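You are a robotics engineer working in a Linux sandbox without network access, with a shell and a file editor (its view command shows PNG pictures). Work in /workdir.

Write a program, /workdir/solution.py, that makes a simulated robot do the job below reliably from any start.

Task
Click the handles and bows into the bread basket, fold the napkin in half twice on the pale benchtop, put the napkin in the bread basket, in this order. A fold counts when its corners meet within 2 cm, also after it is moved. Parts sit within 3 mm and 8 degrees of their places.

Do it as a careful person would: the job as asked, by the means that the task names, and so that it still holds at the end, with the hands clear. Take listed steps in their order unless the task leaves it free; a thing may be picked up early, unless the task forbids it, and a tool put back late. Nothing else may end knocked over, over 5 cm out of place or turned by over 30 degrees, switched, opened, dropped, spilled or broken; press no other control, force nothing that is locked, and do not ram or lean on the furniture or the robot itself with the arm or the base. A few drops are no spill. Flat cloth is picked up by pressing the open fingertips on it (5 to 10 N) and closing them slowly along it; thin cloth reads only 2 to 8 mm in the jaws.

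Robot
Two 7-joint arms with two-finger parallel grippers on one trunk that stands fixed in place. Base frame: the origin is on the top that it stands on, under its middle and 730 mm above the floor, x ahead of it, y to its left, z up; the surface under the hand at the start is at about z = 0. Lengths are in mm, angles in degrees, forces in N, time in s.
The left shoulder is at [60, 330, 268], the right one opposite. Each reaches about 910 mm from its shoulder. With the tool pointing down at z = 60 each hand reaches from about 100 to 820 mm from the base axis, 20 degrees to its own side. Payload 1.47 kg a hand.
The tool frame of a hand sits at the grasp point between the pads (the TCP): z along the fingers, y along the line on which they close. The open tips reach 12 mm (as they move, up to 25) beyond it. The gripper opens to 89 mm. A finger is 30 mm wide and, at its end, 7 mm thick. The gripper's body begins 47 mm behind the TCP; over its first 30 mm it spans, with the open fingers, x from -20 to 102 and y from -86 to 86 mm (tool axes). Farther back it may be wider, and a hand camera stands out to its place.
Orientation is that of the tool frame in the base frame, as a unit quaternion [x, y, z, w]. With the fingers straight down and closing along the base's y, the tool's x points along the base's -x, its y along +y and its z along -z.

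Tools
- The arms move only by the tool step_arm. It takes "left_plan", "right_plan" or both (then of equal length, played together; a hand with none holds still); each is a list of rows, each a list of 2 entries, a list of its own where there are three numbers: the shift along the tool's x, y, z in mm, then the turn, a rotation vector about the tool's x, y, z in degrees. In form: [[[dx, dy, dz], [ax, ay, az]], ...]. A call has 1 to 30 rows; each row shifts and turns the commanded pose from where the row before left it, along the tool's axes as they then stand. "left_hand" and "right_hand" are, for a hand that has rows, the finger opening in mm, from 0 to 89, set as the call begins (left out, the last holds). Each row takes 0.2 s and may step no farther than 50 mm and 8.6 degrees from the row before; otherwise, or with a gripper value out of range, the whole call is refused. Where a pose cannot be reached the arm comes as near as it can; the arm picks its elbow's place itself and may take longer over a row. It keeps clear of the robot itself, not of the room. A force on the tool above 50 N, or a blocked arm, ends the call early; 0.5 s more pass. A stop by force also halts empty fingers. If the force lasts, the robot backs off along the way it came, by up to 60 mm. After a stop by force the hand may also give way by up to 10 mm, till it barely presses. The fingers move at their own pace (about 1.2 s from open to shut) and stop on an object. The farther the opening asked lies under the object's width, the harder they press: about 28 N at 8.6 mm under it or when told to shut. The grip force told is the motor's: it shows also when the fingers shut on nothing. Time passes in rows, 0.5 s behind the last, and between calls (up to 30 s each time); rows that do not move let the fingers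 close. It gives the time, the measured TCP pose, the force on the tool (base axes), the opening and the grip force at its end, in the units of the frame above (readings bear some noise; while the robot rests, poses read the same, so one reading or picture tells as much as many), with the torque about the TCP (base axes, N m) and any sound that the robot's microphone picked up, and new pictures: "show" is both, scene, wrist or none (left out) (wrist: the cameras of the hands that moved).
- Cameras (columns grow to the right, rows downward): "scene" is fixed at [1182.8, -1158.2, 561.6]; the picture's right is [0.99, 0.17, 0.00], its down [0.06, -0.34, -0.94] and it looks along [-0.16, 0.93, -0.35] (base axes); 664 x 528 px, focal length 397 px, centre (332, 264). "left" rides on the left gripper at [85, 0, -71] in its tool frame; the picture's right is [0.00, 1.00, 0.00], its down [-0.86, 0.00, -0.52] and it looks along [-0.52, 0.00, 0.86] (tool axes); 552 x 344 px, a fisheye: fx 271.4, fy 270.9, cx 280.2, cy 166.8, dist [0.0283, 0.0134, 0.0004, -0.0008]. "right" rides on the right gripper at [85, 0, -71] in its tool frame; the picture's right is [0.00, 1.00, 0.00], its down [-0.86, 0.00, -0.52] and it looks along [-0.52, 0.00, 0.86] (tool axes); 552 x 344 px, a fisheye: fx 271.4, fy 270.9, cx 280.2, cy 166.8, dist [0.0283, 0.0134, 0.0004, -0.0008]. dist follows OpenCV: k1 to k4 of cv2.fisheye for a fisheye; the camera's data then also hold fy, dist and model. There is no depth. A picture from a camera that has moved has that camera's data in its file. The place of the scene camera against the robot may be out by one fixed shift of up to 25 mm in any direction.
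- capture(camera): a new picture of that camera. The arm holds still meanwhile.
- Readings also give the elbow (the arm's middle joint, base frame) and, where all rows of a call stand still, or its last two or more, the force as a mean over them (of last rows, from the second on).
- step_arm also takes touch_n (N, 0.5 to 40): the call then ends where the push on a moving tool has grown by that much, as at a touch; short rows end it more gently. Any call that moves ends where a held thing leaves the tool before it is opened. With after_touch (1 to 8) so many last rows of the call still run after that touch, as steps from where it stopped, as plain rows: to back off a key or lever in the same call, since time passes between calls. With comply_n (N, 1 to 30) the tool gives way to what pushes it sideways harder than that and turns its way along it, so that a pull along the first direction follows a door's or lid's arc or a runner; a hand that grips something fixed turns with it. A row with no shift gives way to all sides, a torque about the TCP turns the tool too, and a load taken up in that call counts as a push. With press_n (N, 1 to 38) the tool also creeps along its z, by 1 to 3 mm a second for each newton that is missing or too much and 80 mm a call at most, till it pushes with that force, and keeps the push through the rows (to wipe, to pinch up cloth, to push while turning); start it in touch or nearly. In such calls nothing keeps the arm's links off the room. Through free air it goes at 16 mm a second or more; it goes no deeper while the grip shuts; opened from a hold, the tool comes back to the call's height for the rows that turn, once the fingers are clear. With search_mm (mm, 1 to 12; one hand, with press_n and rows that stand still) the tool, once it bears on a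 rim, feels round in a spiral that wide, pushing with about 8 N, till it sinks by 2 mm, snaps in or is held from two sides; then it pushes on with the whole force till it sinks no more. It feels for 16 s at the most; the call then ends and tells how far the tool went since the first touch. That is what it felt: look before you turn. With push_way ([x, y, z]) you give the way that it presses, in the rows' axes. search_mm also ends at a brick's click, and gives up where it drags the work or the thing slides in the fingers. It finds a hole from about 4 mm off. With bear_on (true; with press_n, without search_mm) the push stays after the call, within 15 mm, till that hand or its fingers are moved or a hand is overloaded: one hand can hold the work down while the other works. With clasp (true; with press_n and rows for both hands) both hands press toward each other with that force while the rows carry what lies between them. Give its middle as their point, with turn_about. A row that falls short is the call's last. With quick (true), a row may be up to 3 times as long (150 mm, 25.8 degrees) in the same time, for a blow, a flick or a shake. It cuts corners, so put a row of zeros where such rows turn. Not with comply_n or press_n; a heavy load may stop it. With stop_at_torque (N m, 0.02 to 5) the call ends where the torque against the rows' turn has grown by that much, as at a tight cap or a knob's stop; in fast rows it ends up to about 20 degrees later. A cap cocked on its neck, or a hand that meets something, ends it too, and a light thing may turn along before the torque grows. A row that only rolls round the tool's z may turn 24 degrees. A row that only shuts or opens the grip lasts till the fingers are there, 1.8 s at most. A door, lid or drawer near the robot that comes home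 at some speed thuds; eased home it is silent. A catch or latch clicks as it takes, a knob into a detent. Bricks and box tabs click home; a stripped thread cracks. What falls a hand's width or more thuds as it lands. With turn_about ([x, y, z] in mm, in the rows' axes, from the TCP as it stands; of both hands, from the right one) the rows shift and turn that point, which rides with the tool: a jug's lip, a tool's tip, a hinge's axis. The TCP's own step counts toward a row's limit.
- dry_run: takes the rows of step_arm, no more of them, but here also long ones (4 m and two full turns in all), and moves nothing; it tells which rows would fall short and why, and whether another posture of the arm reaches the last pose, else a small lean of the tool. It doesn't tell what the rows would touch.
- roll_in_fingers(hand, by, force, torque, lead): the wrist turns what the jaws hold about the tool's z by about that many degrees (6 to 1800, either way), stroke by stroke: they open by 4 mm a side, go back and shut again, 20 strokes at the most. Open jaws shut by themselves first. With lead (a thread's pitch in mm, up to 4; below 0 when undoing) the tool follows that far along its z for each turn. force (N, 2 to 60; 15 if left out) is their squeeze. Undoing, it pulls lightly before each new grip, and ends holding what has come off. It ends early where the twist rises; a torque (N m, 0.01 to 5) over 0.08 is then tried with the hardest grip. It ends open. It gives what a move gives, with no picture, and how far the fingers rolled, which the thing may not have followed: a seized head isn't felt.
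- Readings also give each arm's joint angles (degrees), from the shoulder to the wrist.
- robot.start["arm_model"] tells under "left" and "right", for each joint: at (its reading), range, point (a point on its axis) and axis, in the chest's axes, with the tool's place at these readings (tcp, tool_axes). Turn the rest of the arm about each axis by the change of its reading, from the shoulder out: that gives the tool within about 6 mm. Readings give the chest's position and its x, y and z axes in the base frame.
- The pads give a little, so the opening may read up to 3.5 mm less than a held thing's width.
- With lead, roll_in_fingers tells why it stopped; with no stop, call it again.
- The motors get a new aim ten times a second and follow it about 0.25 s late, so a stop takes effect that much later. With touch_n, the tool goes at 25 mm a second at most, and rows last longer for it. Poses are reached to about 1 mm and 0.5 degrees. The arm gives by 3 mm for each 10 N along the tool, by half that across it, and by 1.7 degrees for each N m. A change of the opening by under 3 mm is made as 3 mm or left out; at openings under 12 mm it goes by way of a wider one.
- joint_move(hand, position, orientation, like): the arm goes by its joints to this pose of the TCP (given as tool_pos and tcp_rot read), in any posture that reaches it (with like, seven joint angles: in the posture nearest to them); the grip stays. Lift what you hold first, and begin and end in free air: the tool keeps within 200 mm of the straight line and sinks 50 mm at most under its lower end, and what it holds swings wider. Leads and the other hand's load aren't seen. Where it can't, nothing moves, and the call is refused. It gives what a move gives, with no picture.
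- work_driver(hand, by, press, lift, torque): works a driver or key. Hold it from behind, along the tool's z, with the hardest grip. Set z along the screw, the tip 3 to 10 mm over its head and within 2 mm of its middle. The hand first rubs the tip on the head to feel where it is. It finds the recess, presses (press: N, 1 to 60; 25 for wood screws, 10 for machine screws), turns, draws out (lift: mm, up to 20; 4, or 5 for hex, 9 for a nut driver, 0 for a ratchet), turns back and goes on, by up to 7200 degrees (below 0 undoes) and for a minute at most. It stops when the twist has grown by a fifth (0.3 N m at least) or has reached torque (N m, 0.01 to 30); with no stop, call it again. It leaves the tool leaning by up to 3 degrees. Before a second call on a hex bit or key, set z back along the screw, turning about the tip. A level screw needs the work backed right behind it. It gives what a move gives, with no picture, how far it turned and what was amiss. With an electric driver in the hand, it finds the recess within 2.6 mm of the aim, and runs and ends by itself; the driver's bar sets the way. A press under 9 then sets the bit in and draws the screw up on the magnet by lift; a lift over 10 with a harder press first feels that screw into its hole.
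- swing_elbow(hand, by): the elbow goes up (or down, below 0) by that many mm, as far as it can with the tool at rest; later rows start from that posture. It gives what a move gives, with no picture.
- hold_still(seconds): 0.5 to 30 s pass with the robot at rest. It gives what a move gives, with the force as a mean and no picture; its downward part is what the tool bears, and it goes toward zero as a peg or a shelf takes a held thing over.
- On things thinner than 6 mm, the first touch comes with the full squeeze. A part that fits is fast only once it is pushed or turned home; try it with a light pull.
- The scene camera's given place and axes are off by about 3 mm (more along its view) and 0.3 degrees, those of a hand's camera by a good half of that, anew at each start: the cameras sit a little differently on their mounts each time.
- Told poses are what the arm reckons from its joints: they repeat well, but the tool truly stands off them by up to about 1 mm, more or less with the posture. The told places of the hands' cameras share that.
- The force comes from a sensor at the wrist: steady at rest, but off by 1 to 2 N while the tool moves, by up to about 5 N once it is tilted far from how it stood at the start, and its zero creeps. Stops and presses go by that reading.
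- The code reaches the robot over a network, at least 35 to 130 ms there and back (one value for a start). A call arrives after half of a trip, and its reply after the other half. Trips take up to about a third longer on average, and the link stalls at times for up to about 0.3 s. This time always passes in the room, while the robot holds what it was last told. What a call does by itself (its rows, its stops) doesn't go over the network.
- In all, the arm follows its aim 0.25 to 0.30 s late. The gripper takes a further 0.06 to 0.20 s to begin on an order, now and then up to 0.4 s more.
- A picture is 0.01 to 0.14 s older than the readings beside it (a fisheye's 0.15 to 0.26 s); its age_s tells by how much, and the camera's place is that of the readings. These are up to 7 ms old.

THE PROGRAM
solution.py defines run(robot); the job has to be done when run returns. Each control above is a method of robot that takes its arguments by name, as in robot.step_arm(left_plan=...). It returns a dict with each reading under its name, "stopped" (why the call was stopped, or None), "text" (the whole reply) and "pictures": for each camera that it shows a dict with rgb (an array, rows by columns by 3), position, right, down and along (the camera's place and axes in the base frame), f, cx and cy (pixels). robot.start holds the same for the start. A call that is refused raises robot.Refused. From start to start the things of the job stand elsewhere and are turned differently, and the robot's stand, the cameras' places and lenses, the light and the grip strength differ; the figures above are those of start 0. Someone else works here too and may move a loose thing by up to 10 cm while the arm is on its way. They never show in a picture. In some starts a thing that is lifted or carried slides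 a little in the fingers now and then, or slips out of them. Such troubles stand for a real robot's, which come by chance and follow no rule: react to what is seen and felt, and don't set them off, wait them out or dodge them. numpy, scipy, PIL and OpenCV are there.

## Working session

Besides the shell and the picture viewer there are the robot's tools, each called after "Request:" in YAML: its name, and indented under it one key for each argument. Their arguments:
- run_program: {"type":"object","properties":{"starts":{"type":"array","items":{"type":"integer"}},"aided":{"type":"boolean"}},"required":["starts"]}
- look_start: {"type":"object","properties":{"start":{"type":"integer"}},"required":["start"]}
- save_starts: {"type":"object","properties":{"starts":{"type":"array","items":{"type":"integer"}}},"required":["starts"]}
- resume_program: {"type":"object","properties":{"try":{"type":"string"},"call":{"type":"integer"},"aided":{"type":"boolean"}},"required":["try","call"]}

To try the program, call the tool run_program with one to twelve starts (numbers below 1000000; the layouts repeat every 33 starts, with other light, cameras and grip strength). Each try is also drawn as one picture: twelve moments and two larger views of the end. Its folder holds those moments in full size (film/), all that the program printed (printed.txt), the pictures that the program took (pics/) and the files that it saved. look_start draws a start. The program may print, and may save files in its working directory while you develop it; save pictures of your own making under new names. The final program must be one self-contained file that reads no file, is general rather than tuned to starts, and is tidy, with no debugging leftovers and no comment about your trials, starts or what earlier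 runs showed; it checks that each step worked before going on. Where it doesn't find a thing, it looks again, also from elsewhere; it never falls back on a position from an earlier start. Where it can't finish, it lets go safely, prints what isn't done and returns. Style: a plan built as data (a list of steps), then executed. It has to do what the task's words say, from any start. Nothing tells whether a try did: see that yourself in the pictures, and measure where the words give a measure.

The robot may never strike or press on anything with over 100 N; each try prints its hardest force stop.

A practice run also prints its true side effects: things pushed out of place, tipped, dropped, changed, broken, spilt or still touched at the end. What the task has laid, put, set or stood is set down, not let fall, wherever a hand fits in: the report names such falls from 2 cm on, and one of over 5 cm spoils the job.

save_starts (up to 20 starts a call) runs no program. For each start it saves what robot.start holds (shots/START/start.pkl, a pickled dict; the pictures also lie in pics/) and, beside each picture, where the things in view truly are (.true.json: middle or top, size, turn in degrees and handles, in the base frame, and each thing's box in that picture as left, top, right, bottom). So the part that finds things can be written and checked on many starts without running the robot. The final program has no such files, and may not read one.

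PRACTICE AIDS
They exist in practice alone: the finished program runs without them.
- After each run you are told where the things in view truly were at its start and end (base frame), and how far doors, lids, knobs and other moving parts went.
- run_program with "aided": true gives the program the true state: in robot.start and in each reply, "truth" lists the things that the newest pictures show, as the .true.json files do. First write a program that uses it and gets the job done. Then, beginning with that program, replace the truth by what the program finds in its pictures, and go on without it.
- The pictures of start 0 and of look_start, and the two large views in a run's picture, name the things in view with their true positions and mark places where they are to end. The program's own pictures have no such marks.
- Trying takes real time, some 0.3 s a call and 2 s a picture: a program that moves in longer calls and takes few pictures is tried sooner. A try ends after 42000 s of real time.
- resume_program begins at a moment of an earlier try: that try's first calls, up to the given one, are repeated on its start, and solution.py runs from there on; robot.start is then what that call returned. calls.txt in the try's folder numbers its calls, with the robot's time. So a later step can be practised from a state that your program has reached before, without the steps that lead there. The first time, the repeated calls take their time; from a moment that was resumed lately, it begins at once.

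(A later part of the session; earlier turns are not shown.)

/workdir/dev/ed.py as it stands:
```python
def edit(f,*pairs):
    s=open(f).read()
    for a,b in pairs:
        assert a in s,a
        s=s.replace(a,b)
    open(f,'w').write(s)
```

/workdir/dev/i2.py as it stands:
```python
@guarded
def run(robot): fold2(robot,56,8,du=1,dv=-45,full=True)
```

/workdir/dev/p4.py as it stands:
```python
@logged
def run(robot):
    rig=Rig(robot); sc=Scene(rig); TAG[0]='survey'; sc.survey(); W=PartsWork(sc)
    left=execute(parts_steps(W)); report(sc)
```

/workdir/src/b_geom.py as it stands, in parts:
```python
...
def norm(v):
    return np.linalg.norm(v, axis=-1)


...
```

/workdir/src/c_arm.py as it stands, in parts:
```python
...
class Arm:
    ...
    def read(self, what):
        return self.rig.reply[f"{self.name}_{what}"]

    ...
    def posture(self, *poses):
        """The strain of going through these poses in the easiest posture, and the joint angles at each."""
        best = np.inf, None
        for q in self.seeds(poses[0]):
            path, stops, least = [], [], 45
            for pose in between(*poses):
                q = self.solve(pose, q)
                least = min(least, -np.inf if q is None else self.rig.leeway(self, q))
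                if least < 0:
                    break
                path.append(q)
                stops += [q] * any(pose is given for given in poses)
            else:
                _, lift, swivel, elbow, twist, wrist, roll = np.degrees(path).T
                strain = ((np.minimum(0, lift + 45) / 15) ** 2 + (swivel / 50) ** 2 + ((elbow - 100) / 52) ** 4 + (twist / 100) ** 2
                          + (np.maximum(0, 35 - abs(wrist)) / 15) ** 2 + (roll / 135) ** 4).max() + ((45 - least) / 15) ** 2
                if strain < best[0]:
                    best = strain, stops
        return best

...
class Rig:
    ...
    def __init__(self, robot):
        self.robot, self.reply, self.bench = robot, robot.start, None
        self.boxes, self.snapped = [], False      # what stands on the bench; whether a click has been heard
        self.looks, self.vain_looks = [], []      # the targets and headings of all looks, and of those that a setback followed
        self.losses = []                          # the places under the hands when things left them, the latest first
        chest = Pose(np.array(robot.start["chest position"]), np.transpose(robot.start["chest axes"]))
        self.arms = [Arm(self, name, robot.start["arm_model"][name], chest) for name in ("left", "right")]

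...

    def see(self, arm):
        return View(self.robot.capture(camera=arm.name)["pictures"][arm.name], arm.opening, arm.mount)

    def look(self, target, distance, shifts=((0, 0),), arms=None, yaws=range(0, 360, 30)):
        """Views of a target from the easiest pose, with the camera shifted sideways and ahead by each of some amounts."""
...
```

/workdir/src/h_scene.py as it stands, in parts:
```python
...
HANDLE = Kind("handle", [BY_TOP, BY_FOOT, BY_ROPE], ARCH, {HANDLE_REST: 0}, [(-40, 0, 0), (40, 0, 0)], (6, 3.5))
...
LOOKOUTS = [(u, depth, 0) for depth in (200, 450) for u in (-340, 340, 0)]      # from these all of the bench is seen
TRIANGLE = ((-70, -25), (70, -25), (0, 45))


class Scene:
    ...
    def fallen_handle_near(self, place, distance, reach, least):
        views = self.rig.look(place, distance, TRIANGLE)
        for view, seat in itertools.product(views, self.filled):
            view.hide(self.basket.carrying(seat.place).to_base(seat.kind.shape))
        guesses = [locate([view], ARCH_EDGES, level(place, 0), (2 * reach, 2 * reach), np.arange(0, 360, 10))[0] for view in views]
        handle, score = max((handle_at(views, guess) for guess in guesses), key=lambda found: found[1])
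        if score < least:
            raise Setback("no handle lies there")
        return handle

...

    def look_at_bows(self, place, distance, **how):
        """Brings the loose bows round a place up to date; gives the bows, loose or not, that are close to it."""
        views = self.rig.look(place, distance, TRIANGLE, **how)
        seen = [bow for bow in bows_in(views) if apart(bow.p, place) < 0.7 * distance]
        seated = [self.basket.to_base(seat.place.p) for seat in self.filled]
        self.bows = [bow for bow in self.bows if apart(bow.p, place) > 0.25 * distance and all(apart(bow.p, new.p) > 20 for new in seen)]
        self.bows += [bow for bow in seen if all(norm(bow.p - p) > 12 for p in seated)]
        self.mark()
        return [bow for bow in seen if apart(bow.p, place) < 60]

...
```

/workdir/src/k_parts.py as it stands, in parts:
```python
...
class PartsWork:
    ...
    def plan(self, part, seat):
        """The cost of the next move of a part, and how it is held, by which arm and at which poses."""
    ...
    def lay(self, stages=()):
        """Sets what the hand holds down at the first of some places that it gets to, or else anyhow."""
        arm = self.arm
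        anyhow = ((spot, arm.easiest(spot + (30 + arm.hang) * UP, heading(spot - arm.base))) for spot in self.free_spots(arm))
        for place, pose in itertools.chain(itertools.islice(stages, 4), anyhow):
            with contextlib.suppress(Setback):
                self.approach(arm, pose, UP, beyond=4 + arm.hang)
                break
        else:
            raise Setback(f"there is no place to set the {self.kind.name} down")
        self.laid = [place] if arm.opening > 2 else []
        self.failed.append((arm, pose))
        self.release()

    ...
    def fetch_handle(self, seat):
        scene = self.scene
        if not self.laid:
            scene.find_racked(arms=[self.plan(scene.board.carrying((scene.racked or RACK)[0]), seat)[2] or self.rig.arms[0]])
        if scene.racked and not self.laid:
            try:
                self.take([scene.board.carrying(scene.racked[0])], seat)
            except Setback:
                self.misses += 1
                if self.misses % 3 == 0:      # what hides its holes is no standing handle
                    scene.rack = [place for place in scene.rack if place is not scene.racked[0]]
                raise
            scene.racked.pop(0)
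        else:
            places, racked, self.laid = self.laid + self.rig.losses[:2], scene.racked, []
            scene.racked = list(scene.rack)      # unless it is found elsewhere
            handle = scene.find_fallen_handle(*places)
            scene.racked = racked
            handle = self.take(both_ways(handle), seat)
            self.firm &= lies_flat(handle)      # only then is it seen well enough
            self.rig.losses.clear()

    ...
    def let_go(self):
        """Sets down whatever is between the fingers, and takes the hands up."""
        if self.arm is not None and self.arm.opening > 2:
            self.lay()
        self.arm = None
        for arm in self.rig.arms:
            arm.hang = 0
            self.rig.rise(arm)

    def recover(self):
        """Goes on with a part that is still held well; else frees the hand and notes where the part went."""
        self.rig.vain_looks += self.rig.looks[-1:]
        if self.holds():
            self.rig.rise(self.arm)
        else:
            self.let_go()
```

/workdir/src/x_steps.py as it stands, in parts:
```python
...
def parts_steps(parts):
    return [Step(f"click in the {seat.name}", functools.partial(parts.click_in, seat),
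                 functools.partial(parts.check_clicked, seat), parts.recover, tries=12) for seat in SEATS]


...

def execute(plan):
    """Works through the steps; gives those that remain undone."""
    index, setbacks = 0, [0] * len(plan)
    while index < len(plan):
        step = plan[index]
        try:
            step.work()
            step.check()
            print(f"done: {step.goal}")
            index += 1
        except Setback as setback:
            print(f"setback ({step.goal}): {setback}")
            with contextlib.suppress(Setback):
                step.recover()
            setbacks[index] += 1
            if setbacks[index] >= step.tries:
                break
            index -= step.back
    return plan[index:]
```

```bash
cd /workdir; cat > /tmp/e1.py <<'EOF'
exec(open('dev/ed.py').read())
edit('src/c_arm.py',
("path, stops, least = [], [], 45","path, stops, least = [], [], 50"),
("((45 - least) / 15) ** 2","((50 - least) / 13) ** 2"),
("        self.looks, self.vain_looks = [], []      # the targets and headings of all looks, and of those that a setback followed\n",
 "        self.looks, self.vain_looks = [], []      # the targets and headings of this try's looks, and of those of failed tries\n"),
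("""    def see(self, arm):
""",'''    def begin_try(self, again):
        """After a setback, things are looked at from other sides than before."""
        self.looks, self.vain_looks = [], (self.vain_looks + self.looks) * again

    def see(self, arm):
'''))
edit('src/h_scene.py',
("TRIANGLE = ((-70, -25), (70, -25), (0, 45))\n","CLOSE_UP = ((-70, -25), (70, -25), (0, 45))                                       # the camera's shifts for a look in depth\nSWEEP = ((-70, -55), (70, -55), (70, 55), (-70, 55))\n"),
("self.rig.look(place, distance, TRIANGLE)\n","self.rig.look(place, distance, SWEEP if distance > 250 else CLOSE_UP)\n"),
("self.rig.look(place, distance, TRIANGLE, **how)","self.rig.look(place, distance, SWEEP if distance > 250 else CLOSE_UP)"),
("def look_at_bows(self, place, distance, **how):","def look_at_bows(self, place, distance):"),
("all(norm(bow.p - p) > 12 for p in seated)","all(norm(bow.p - p) > 30 for p in seated)"))
edit('src/k_parts.py',
("        self.rig.vain_looks += self.rig.looks[-1:]\n",""),
("""        if self.arm is not None and self.arm.opening > 2:
            self.lay()
""","""        if self.arm is not None and (self.arm.opening > 2 or self.kind is HANDLE):      # a handle may hang on a finger
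            self.lay()
"""),
("""        self.laid = [place] if arm.opening > 2 else []
""","""        self.laid = [place] if arm.opening > 2 else []
        self.rig.losses += [place] * (arm.opening <= 2)
"""),
("self.rig.losses[:2], scene.racked","self.rig.losses[:3], scene.racked"))
edit('src/x_steps.py',("tries=12)","tries=16)"),
("def execute(plan):","def execute(rig, plan):"),
("    index, setbacks = 0, [0] * len(plan)\n","    index, setbacks = 0, [0] * len(plan)\n"),
("""        step = plan[index]
""","""        step = plan[index]
        rig.begin_try(again=setbacks[index] > 0)
"""))
edit('dev/p4.py',("execute(parts","execute(rig,parts"))
edit('dev/mockparts.py',("execute(parts","execute(rig,parts"))
EOF
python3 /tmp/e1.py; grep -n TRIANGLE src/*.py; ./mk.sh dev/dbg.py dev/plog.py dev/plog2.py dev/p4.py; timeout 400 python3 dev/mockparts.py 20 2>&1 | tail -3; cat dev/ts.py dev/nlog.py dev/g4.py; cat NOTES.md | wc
```

```text
checked
  h r t0 l20 1;   h r t93 l-43 1;   b r t0 l20 1;   b r t49 l20 1;   b r t98 l-49 1; 20 left 0 t 315 calls 188 cpu 28
class TrueScene:
    def __init__(self,rig,T,handles=False):
        self.rig=rig; self.basket=true_basket(T) if any('centre' in t for t in find(T,'bread basket')) else rig.bench.carrying(level([310,215,0],0)); b=find(T,'handle board'); self.board=level(at_height(b[0]['centre'],0),b[0]['yaw']) if b else rig.bench.carrying(level([-320,160,0],0))
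        self.napkin_at=np.array(find(T,'napkin')[0]['centre'],float) if find(T,'napkin') else rig.bench.to_base([0,330,0]); self.yaw=heading(rig.bench.R[:,0]); self.area=rig.bench
        k=self.basket
        self.boxes=[Box(self.board.lifted_to(11),(130,60,11))]+[Box(k.carrying(level(turn([0,0,a])@[117.5,0,23],a)),(7.5,125,23)) for a in(0,90,180,270)]
        self.boxes+=[Box(k.carrying(level([x,0,73],0)),(7,47,28)) for x in(-117.5,117.5)]+[Box(k.carrying(level([0,117.5,54],0)),(95,11,9))]
        rig.boxes=self.boxes
    def basket_gap(self,p): return np.abs(self.basket.to_own(p)[...,:2]).max(-1)-125
def fullstart(robot):
    rig=Rig(robot); T=robot.start['truth']; rig.bench=true_bench(T); import sys; sys.stdout=open('log.txt','w',buffering=1)
    cap=robot.capture
    def see(arm):
        r=cap(camera=arm.name); rig.truth=r.get('truth'); rig.pic=r['pictures'][arm.name]; keep(rig,'v',o=arm.opening); return View(rig.pic,arm.opening)
    rig.see=see
    return rig,TrueScene(rig,T)
def which(rig,p):
    if not find(rig.truth,"napkin"): return "?"
    c=tc(rig); d=apart(c,p); return f'c{d.argmin()}:{d.min():.0f}'
def rescene(robot,bench=(559,36,135)):
    robot.start.setdefault('arm_model',MODEL); r=robot.hold_still(seconds=0.5); r.pop('pictures',None); robot.start.update(r)
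    rig=Rig(robot); B=rig.bench=level([*bench[:2],0],bench[2]); k=B.to_base([310,215,23])
    T=[dict(name='bread basket',centre=k,yaw=bench[2])]; cap=robot.capture
    def see(arm):
        r=cap(camera=arm.name); rig.truth=r.get('truth'); rig.pic=r['pictures'][arm.name]; keep(rig,'v',o=arm.opening); return View(rig.pic,arm.opening)
    rig.see=see
    return rig,TrueScene(rig,T)
def c4(rig,tag,cam='right'):
    for c in (cam,'scene'):
        r=rig.robot.capture(camera=c); t=find(r['truth'],'napkin')
        if t: break
    c=rig.bench.to_own(np.array(t[0]['own_corners'])); d=norm(c[:,None]-c)
    print(f'  {tag:8s}',str(c.round().astype(int).tolist()).replace(' ',''),'max %.0f'%d.max(),[a.opening for a in rig.arms if not a.parked])
    return c
def gaps(c):
    d=norm(c[:,None]-c); return d[np.triu_indices(4,1)].round().astype(int).tolist()
def wrapm(obj,name,after=None,before=None):
    f=getattr(obj,name)
    def g(*a,**k):
        if before: before(*a,**k)
        r=f(*a,**k)
        if after: after(r,*a,**k)
        return r
    setattr(obj,name,g)
def napkin_log(N):
    rig=N.rig; G=globals()
    def tru():
        try: c=tc(rig); return f"t{rig.reply['t']:.0f} "+str(rig.bench.to_own(c).round().astype(int).tolist()).replace(' ','')+' d'+str(gaps(c)).replace(' ','')
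        except IndexError: return 'not in truth'
    wrapm(N,'look',lambda r,*a: print('  NAP',tru(),'area %.2f'%(N.cloth.area/NAPKIN**2),'rect',N.cloth.rectangle(N.scene.yaw)[1].round()))
    ag=G['agreeing']
    def lag(*a):
        cs=ag(*a); print('   seen',[(which(rig,c.p),round(float(c.score),3)) for c in cs]); return cs
    G['agreeing']=lag
    wrapm(N,'pinch',lambda r,a,p,w: print('   pinch',a.name[0],which(rig,p.p),rig.bench.to_own(p.p)[:2].round(),a.opening))
    wrapm(N,'let_go',None,lambda arms,o=34,rise=70,**k: rise==20 and print('   bad pinch',arms[0].opening))
    wrapm(N,'take_pair',lambda h,*k: print('   pair span %.0f'%h.span,list(h.facings.values()),[a.opening for a in rig.arms]))
@guarded
def run(robot):
    rig,scene=fullstart(robot); N=NapkinWork(scene); napkin_log(N); plan=napkin_steps(N)
    if execute([plan[0]._replace(tries=2)]): return
    for s in plan[1:]:
        print('STEP',s.goal,rig.reply['t']); s.work()
        try: s.check()
        except Setback as e: print('  check:',e)
     39     901    5350
```

```bash
cd /workdir; cat x2.sh dev/i1.py dev/i3.py
```

```text
#!/bin/bash
cd /workdir; printf '@guarded\ndef run(robot): %s\n' "$1" > dev/i2.py; ./mk.sh dev/dbg.py dev/ts.py dev/i1.py dev/i3.py dev/i2.py; date +%T
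def cq(rig,tag,arm):
    r=rig.robot.capture(camera=arm.name); t=find(r['truth'],'napkin')
    if not t: t=find(rig.robot.capture(camera='scene')['truth'],'napkin')
    c=rig.bench.to_own(np.array(t[0]['own_corners'])); d=norm(c[:,None]-c)
    print(f'  {tag:8s}',str(c.round().astype(int).tolist()).replace(' ',''),'max %.0f'%d.max(),arm.opening, rig.bench.to_own(arm.pose.p).round())
    cv2.imwrite(f'z_{len(SHOTS):02d}{tag}.png',r['pictures'][arm.name]['rgb'][...,::-1]); SHOTS.append(tag)
    return c
SHOTS=[]
def fold2(robot,W,F,steps=1,pre=(),dv=0,du=0,full=True,bench=(520,230,90)):
    rig,scene=rescene(robot,bench=bench); N=NapkinWork(scene); B=rig.bench
    c=rig.bench.to_own(np.array(find(robot.capture(camera='scene')['truth'],'napkin')[0]['own_corners'])); mid=B.to_base([c[:,0].mean()+du,c[:,1].mean()+76+dv,0]); a=c[np.argsort(c[:,0])]; yaw=scene.yaw+heading(a[2:].mean(0)-a[:2].mean(0))
    def pinch(arm,pose,width):
        rig.reach(arm, pose.shifted(40 * UP), opening=pre[0][0] if pre else width)
        for k,(a,b) in enumerate(pre):
            rig.glide(arm, pose.shifted(-8 * UP), stride=5, touch_n=4); rig.wait(arm, 3, press_n=F); rig.wait(arm, 2, opening=b, press_n=F)
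            rig.glide(arm, arm.pose.shifted(9 * UP)); rig.wait(arm,1,opening=pre[k+1][0] if k+1<len(pre) else width); cq(rig,'pre',arm)
        rig.glide(arm, pose.shifted(-8 * UP), stride=5, touch_n=4)
        rig.wait(arm, 3, press_n=F)
        for o in np.linspace(width,0,steps+1)[1:]: rig.wait(arm, 2, opening=o if o>12 else 0, press_n=F)
        rig.glide(arm, arm.pose.shifted(8 * UP)); cq(rig,'pinched',arm)
    N.pinch=pinch
    def route(arm, pinch, pose):
        for facing, (cost, aside) in itertools.product((0, 180), enumerate((30, -20, 80))):
            yield cost / 2, [pose.lifted_to(FOLDING[0][1])] + N.track(arm, facing, aside, FOLDING)
    arm,on=N.take_single([(0,Pinch(mid,yaw+90,W))],route)
    N.carry({arm:on[:1]},stride=15); cq(rig,'lifted',arm)
    if not full: return
    N.carry({arm:on[1:4]},stride=15); rig.wait(arm,3); cq(rig,'edge',arm)
    N.carry({arm:on[4:]},stride=15); cq(rig,'laid',arm)
    N.let_go([arm]); cq(rig,'free',arm)
    return rig,N,arm
def press_level(rig,arm,pose,width,F,rounds=3):
    rig.reach(arm, pose.shifted(12 * UP), opening=width); rig.wait(arm,2)
    m0=np.array(arm.read('moment')); f0=arm.force
    rig.glide(arm, pose.shifted(-8 * UP), stride=5, touch_n=4)
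    for k in range(rounds+1):
        rig.wait(arm, 3, press_n=F); m=(np.array(arm.read('moment'))-m0)@arm.pose.R; f=(arm.force-f0)@arm.pose.R
        if rounds: print('   moment',np.round(m*1000),'f',f,'tilt',np.round(turn_of(pose.R.T@arm.pose.R)*100),'z',arm.pose.p[2])
        if k==rounds or abs(m[0])<0.02: break
        rig.play({arm:[[[0,0,0],[float(7*m[0]),0,0]]]},press_n=F)
def fold3(robot,stages,F=7,dv=0,du=0,full=False,rounds=3,bench=(520,230,90)):
    rig,scene=rescene(robot,bench=bench); N=NapkinWork(scene); B=rig.bench
    c=rig.bench.to_own(np.array(find(robot.capture(camera='scene')['truth'],'napkin')[0]['own_corners'])); mid=B.to_base([c[:,0].mean()+du,c[:,1].mean()+76+dv,0]); a=c[np.argsort(c[:,0])]; yaw=scene.yaw+heading(a[2:].mean(0)-a[:2].mean(0))
    def pinch(arm,pose,width):
        for w,*os in stages:
            p=Pose(at_height(pose.p,tip_depth(w)),pose.R)
            press_level(rig,arm,p,w,F,rounds)
            for o in os: rig.wait(arm, 1, opening=o, press_n=F)
            rig.glide(arm, arm.pose.shifted(8 * UP)); cq(rig,'stage',arm)
    N.pinch=pinch
    def route(arm, pinch, pose):
        for facing, (cost, aside) in itertools.product((0, 180), enumerate((30, -20, 80))):
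            yield cost / 2, [pose.lifted_to(FOLDING[0][1])] + N.track(arm, facing, aside, FOLDING)
    arm,on=N.take_single([(0,Pinch(mid,yaw+90,58))],route)
    N.carry({arm:on[:1]},stride=15); cq(rig,'lifted',arm)
    if not full: return
    N.carry({arm:on[1:4]},stride=15); rig.wait(arm,3)
    N.carry({arm:on[4:]},stride=15)
    N.let_go([arm]); cq(rig,'free',arm)
    return rig,N,arm
def fold4(robot,W,O,F=8,up=4,dv=0,du=0,full=False,bench=(520,230,90)):
    rig,scene=rescene(robot,bench=bench); N=NapkinWork(scene); B=rig.bench
    c=rig.bench.to_own(np.array(find(robot.capture(camera='scene')['truth'],'napkin')[0]['own_corners'])); mid=B.to_base([c[:,0].mean()+du,c[:,1].mean()+76+dv,0]); a=c[np.argsort(c[:,0])]; yaw=scene.yaw+heading(a[2:].mean(0)-a[:2].mean(0))
    def pinch(arm,pose,width):
        rig.reach(arm, pose.shifted(25 * UP), opening=W)
        rig.glide(arm, pose.shifted(-8 * UP), stride=5, touch_n=4); rig.wait(arm, 3, press_n=F); rig.wait(arm, 1, opening=O, press_n=F); z=arm.pose.p[2]
        rig.play({arm:[[[0,0,-(up+0.3*F)],[0,0,0]],STILL]}); print('   z',z,arm.pose.p[2],arm.force); cq(rig,'ridge',arm)
        rig.wait(arm, 1, opening=0); cq(rig,'shut',arm)
    N.pinch=pinch
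    def route(arm, pinch, pose):
        for facing, (cost, aside) in itertools.product((0, 180), enumerate((30, -20, 80))):
            yield cost / 2, [pose.lifted_to(FOLDING[0][1])] + N.track(arm, facing, aside, FOLDING)
    arm,on=N.take_single([(0,Pinch(mid,yaw+90,W))],route)
    N.carry({arm:on[:1]},stride=15); cq(rig,'lifted',arm)
    if not full: return
    N.carry({arm:on[1:4]},stride=15); rig.wait(arm,3)
    N.carry({arm:on[4:]},stride=15)
    N.let_go([arm]); cq(rig,'free',arm)
    return rig,N,arm
def fold5(robot,stages,F=9,up=3,dv=0,du=0,full=False,bench=(520,230,90)):
    rig,scene=rescene(robot,bench=bench); N=NapkinWork(scene); B=rig.bench
    c=rig.bench.to_own(np.array(find(robot.capture(camera='scene')['truth'],'napkin')[0]['own_corners'])); mid=B.to_base([c[:,0].mean()+du,c[:,1].mean()+76+dv,0]); a=c[np.argsort(c[:,0])]; yaw=scene.yaw+heading(a[2:].mean(0)-a[:2].mean(0))
    def pinch(arm,pose,width):
        rig.reach(arm, pose.shifted(25 * UP), opening=stages[0][0])
        for k,(W,O) in enumerate(stages):
            if k: rig.wait(arm,1,opening=W)
            rig.glide(arm, pose.lifted_to(tip_depth(W)-8), stride=5, touch_n=4); rig.wait(arm, 3, press_n=F); rig.wait(arm, 1, opening=O, press_n=F); z=arm.pose.p[2]
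            hi=pose.lifted_to(25+3+up)
            if rig.glide(arm,hi): rig.glide(arm,hi)
            cq(rig,'ridge',arm)
        rig.wait(arm, 1, opening=0); cq(rig,'shut',arm)
    N.pinch=pinch
    def route(arm, pinch, pose):
        for facing, (cost, aside) in itertools.product((0, 180), enumerate((30, -20, 80))):
            yield cost / 2, [pose.lifted_to(FOLDING[0][1])] + N.track(arm, facing, aside, FOLDING)
    arm,on=N.take_single([(0,Pinch(mid,yaw+90,58))],route)
    N.carry({arm:on[:1]},stride=15); cq(rig,'lifted',arm)
    if not full: return
    N.carry({arm:on[1:4]},stride=15); rig.wait(arm,3)
    N.carry({arm:on[4:]},stride=15)
    N.let_go([arm]); cq(rig,'free',arm)
    return rig,N,arm
```

```bash
cd /workdir; for r in $(ls -d runs/0{58,59,6[0-9],7[0-9],8[0-2]}_* ); do echo "== $(basename $r | cut -c1-3) $(grep -h '^def run' $r/solution.py 2>/dev/null | cut -c17-110)"; grep -v "moment\|^ *z \|!!" $r/printed.txt | sed 's/ \[ *-\?[0-9. -]*\]$//; s/,[0-9]*\]/]/g' | cut -c1-95 | head -5; done 2>/dev/null | head -120
```

```text
== 058 fold2(robot,58,8)
  start    [[-153,39],[163,50],[163,51],[-148,44]] max 316 [33.9, 0.0]
  pinched  [[-126,43],[138,49],[145,52],[-122,48]] max 271 3.3
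  lifted   [[11,35],[27,52],[21,59],[8,48]] max 37 3.3
  edge     [[95,-23,-28],[91,-20,-28],[77,-26,-49],[89,-26,-29]] max 28 3.3
  laid     [[110,47],[95,51],[89,27],[101,47]] max 29 3.3
== 059 fold2(robot,58,18,full=False)
  start    [[-153,39],[163,50],[163,51],[-148,44]] max 316 [33.9, 0.0]
  pinched  [[-127,39],[140,48],[152,50],[-122,44]] max 279 9.9
  lifted   [[3,54],[28,74],[93,93],[-75,107]] max 169 9.3
== 060 fold2(robot,58,4,full=False)
  start    [[-153,39],[163,50],[163,51],[-148,44]] max 316 [33.9, 0.0]
  pinched  [[-126,38],[140,48],[147,50],[-122,43]] max 273 4.5
  lifted   [[10,49],[25,56],[23,62],[10,54]] max 28 4.5
== 061 fold2(robot,76,7,full=False)
  start    [[-153,39],[163,50],[163,51],[-148,44]] max 316 [33.9, 0.0]
  pinched  [[-119,41],[138,47],[140,49],[-114,46]] max 259 8.1
  lifted   [[3,53],[22,66],[84,112],[-86,136]] max 172 8.1
== 062 fold2(robot,58,7,du=8,full=False)
  pinched  [[-131,40],[148,52],[152,54],[-126,45]] max 283 9.9
  lifted   [[3,52],[51,59],[94,94],[-63,115]] max 158 9.9
== 063 fold2(robot,46,7,full=False)
  pinched  [[-127,42],[150,52],[156,54],[-124,47]] max 283 2.1
  lifted   [[-7,57],[23,59],[26,85],[-15,97]] max 55 2.1
== 064 fold2(robot,58,7,du=-8,full=False)
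  pinched  [[-116,31],[142,49],[147,50],[-111,36]] max 264 2.7
  lifted   [[-35,41],[5,54],[-13,49],[-22,56]] max 47 2.7
== 065 fold2(robot,50,7,pre=[(32,13)],full=False)
  pre      [[-148,43],[163,57],[163,58],[-144,47]] max 311 49.5
  pinched  [[-128,46],[145,70],[146,71],[-125,50]] max 275 2.4
  lifted   [[4,67],[22,73],[15,96],[-13,96]] max 45 2.4
== 066 fold2(robot,44,7,pre=[(40,14)],du=3,full=False)
  pre      [[-139,39],[154,50],[154,51],[-135,44]] max 293 43.5
  pinched  [[-122,38],[141,51],[141,52],[-118,43]] max 263 3.6
  lifted   [[0,46],[18,51],[17,57],[0,54]] max 21 3.6
== 067 fold2(robot,44,7,pre=[(42,14)],du=-2)
  pre      [[-139,39],[155,52],[158,53],[-134,44]] max 297 44.1
  pinched  [[-115,38],[137,51],[143,54],[-111,42]] max 259 2.7
  lifted   [[-24,59],[3,58],[6,59],[-10,62]] max 35 2.7
  edge     [[91,-63,-19],[93,-21,-27],[87,-35,-40],[90,-53,-16]] max 43 2.7
  laid     [[105,55],[107,59],[94,39],[101,60]] max 24 3.3
== 068 fold2(robot,44,7,pre=[(42,14)],du=7,full=False)
  pre      [[-137,39],[152,49],[152,50],[-133,44]] max 289 43.5
  pinched  [[-120,39],[136,48],[138,49],[-116,44]] max 258 7.2
  lifted   [[12,52],[28,57],[25,62],[13,57]] max 22 6.9
== 069 fold3(robot,[(52,0)],du=1)
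  stage    [[-129,39],[141,49],[149,50],[-124,44]] max 278 5.1
  lifted   [[5,45],[23,52],[19,59],[6,51]] max 29 5.1
== 070 fold3(robot,[(52,0)],du=1)
  stage    [[-128,40],[135,47],[149,51],[-124,45]] max 277 3.6
  lifted   [[1,42],[11,56],[16,67],[2,50]] max 38 3.6
== 071 fold3(robot,[(52,0)],du=1,dv=-9,rounds=0)
  stage    [[-125,36],[140,47],[152,50],[-121,41]] max 277 3.6
  lifted   [[2,39],[17,48],[16,54],[1,49]] max 31 3.6
== 072 fold3(robot,[(46,14),(56,0)],du=1,dv=-9,rounds=0)
  stage    [[-140,39],[148,46],[147,48],[-135,44]] max 288 13.5
  stage    [[-121,41],[127,44],[133,46],[-118,44]] max 254 9.9
  lifted   [[-12,44],[16,46],[100,99],[-81,119]] max 182 9.9
== 073 fold3(robot,[(50,46,42,38,34,29,23,15,0)],du=1,rounds=0)
  stage    [[-127,38],[138,49],[150,52],[-122,44]] max 277 3.6
  lifted   [[0,42],[13,48],[14,61],[0,50]] max 33 3.6
== 074 fold3(robot,[(44,14),(36,0)],du=0,dv=0,rounds=0)
  stage    [[-140,40],[153,46],[159,49],[-135,45]] max 299 13.2
  stage    [[-126,39],[145,47],[154,52],[-121,44]] max 280 9.9
  lifted   [[-8,59],[45,60],[99,102],[-66,86]] max 166 9.9
== 075 fold3(robot,[(44,14),(40,0)],du=0,dv=-30,rounds=0,full=True)
  stage    [[-137,33],[148,41],[148,42],[-133,38]] max 285 13.5
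  stage    [[-120,24],[131,36],[140,39],[-125,32]] max 265 2.4
  lifted   [[4,28],[15,39],[13,42],[0,37]] max 21 2.4
  free     [[102,59],[81,59],[84,50],[84,45]] max 23 33.6
== 076 fold4(robot,52,24,F=9,up=2,du=1)
  ridge    [[-137,37],[152,51],[152,52],[-132,42]] max 289 23.7
  shut     [[-127,38],[142,52],[149,54],[-122,43]] max 277 3.6
  lifted   [[4,43],[19,53],[19,66],[2,54]] max 36 3.6
== 077 fold5(robot,[(46,20),(80,46)],up=2,du=1)
  ridge    [[-139,39],[157,52],[156,53],[-133,43]] max 296 20.1
  ridge    [[-122,41],[145,52],[144,53],[-116,45]] max 267 44.4
  shut     [[-120,42],[145,51],[145,52],[-115,45]] max 265 9.6
  lifted   [[-24,57],[37,48],[66,122],[-35,138]] max 124 9.6
== 078 globals().update(QUIET=True); fold5(robot,[(38,13),(38,13)],F=10,up=1,du=1)
  ridge    [[-134,37],[152,55],[153,56],[-130,42]] max 288 11.1
  ridge    [[-130,35],[156,59],[156,61],[-125,40]] max 287 12.9
  shut     [[-124,35],[151,74],[155,73],[-119,39]] max 282 2.7
  lifted   [[-10,38],[22,72],[19,79],[-2,50]] max 57 2.7
== 079 globals().update(QUIET=True); fold5(robot,[(38,13),(38,13)],F=10,up=1,du=-3,dv=-12)
  ridge    [[-137,36],[149,48],[156,52],[-132,41]] max 293 9.6
  ridge    [[-129,34],[146,47],[154,52],[-124,38]] max 284 12.3
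  shut     [[-129,34],[145,47],[153,52],[-124,38]] max 283 10.5
  lifted   [[-10,43],[10,55],[136,92],[-110,109]] max 247 10.5
== 080 fold2(robot,38,12,du=1,full=False)
  pinched  [[-135,39],[153,53],[153,54],[-129,43]] max 288 2.1
  lifted   [[-6,45],[35,67],[85,110],[-65,111]] max 150 2.1
== 081 fold2(robot,56,8,du=1,dv=38,full=True)
  pinched  [[-141,62],[151,67],[152,66],[-135,66]] max 293 2.7
  lifted   [[-16,89],[39,103],[2,116],[2,86]] max 57 2.7
  edge     [[106,-38,-50],[91,7],[72,-34,-69],[92,-17,-42]] max 84 2.7
  laid     [[109,24],[109,88],[58,6],[108,30]] max 97 2.7
  free     [[110,22],[109,87],[58,5],[109,29]] max 97 33.9
== 082 fold2(robot,56,8,du=1,dv=-45,full=True)
  pinched  [[-123,30],[125,36],[144,43],[-119,35]] max 267 4.5
  lifted   [[-28,31],[31,51],[26,26],[0,27]] max 62 4.5
  edge     [[80,-37,-14],[55,-17,-21],[78,-10,-44],[78,-28,-20]] max 40 3.9
  laid     [[85,56],[52,59],[92,38],[82,56]] max 45 4.5
  free     [[85,54],[52,58],[92,38],[81,54]] max 45 34.5
```

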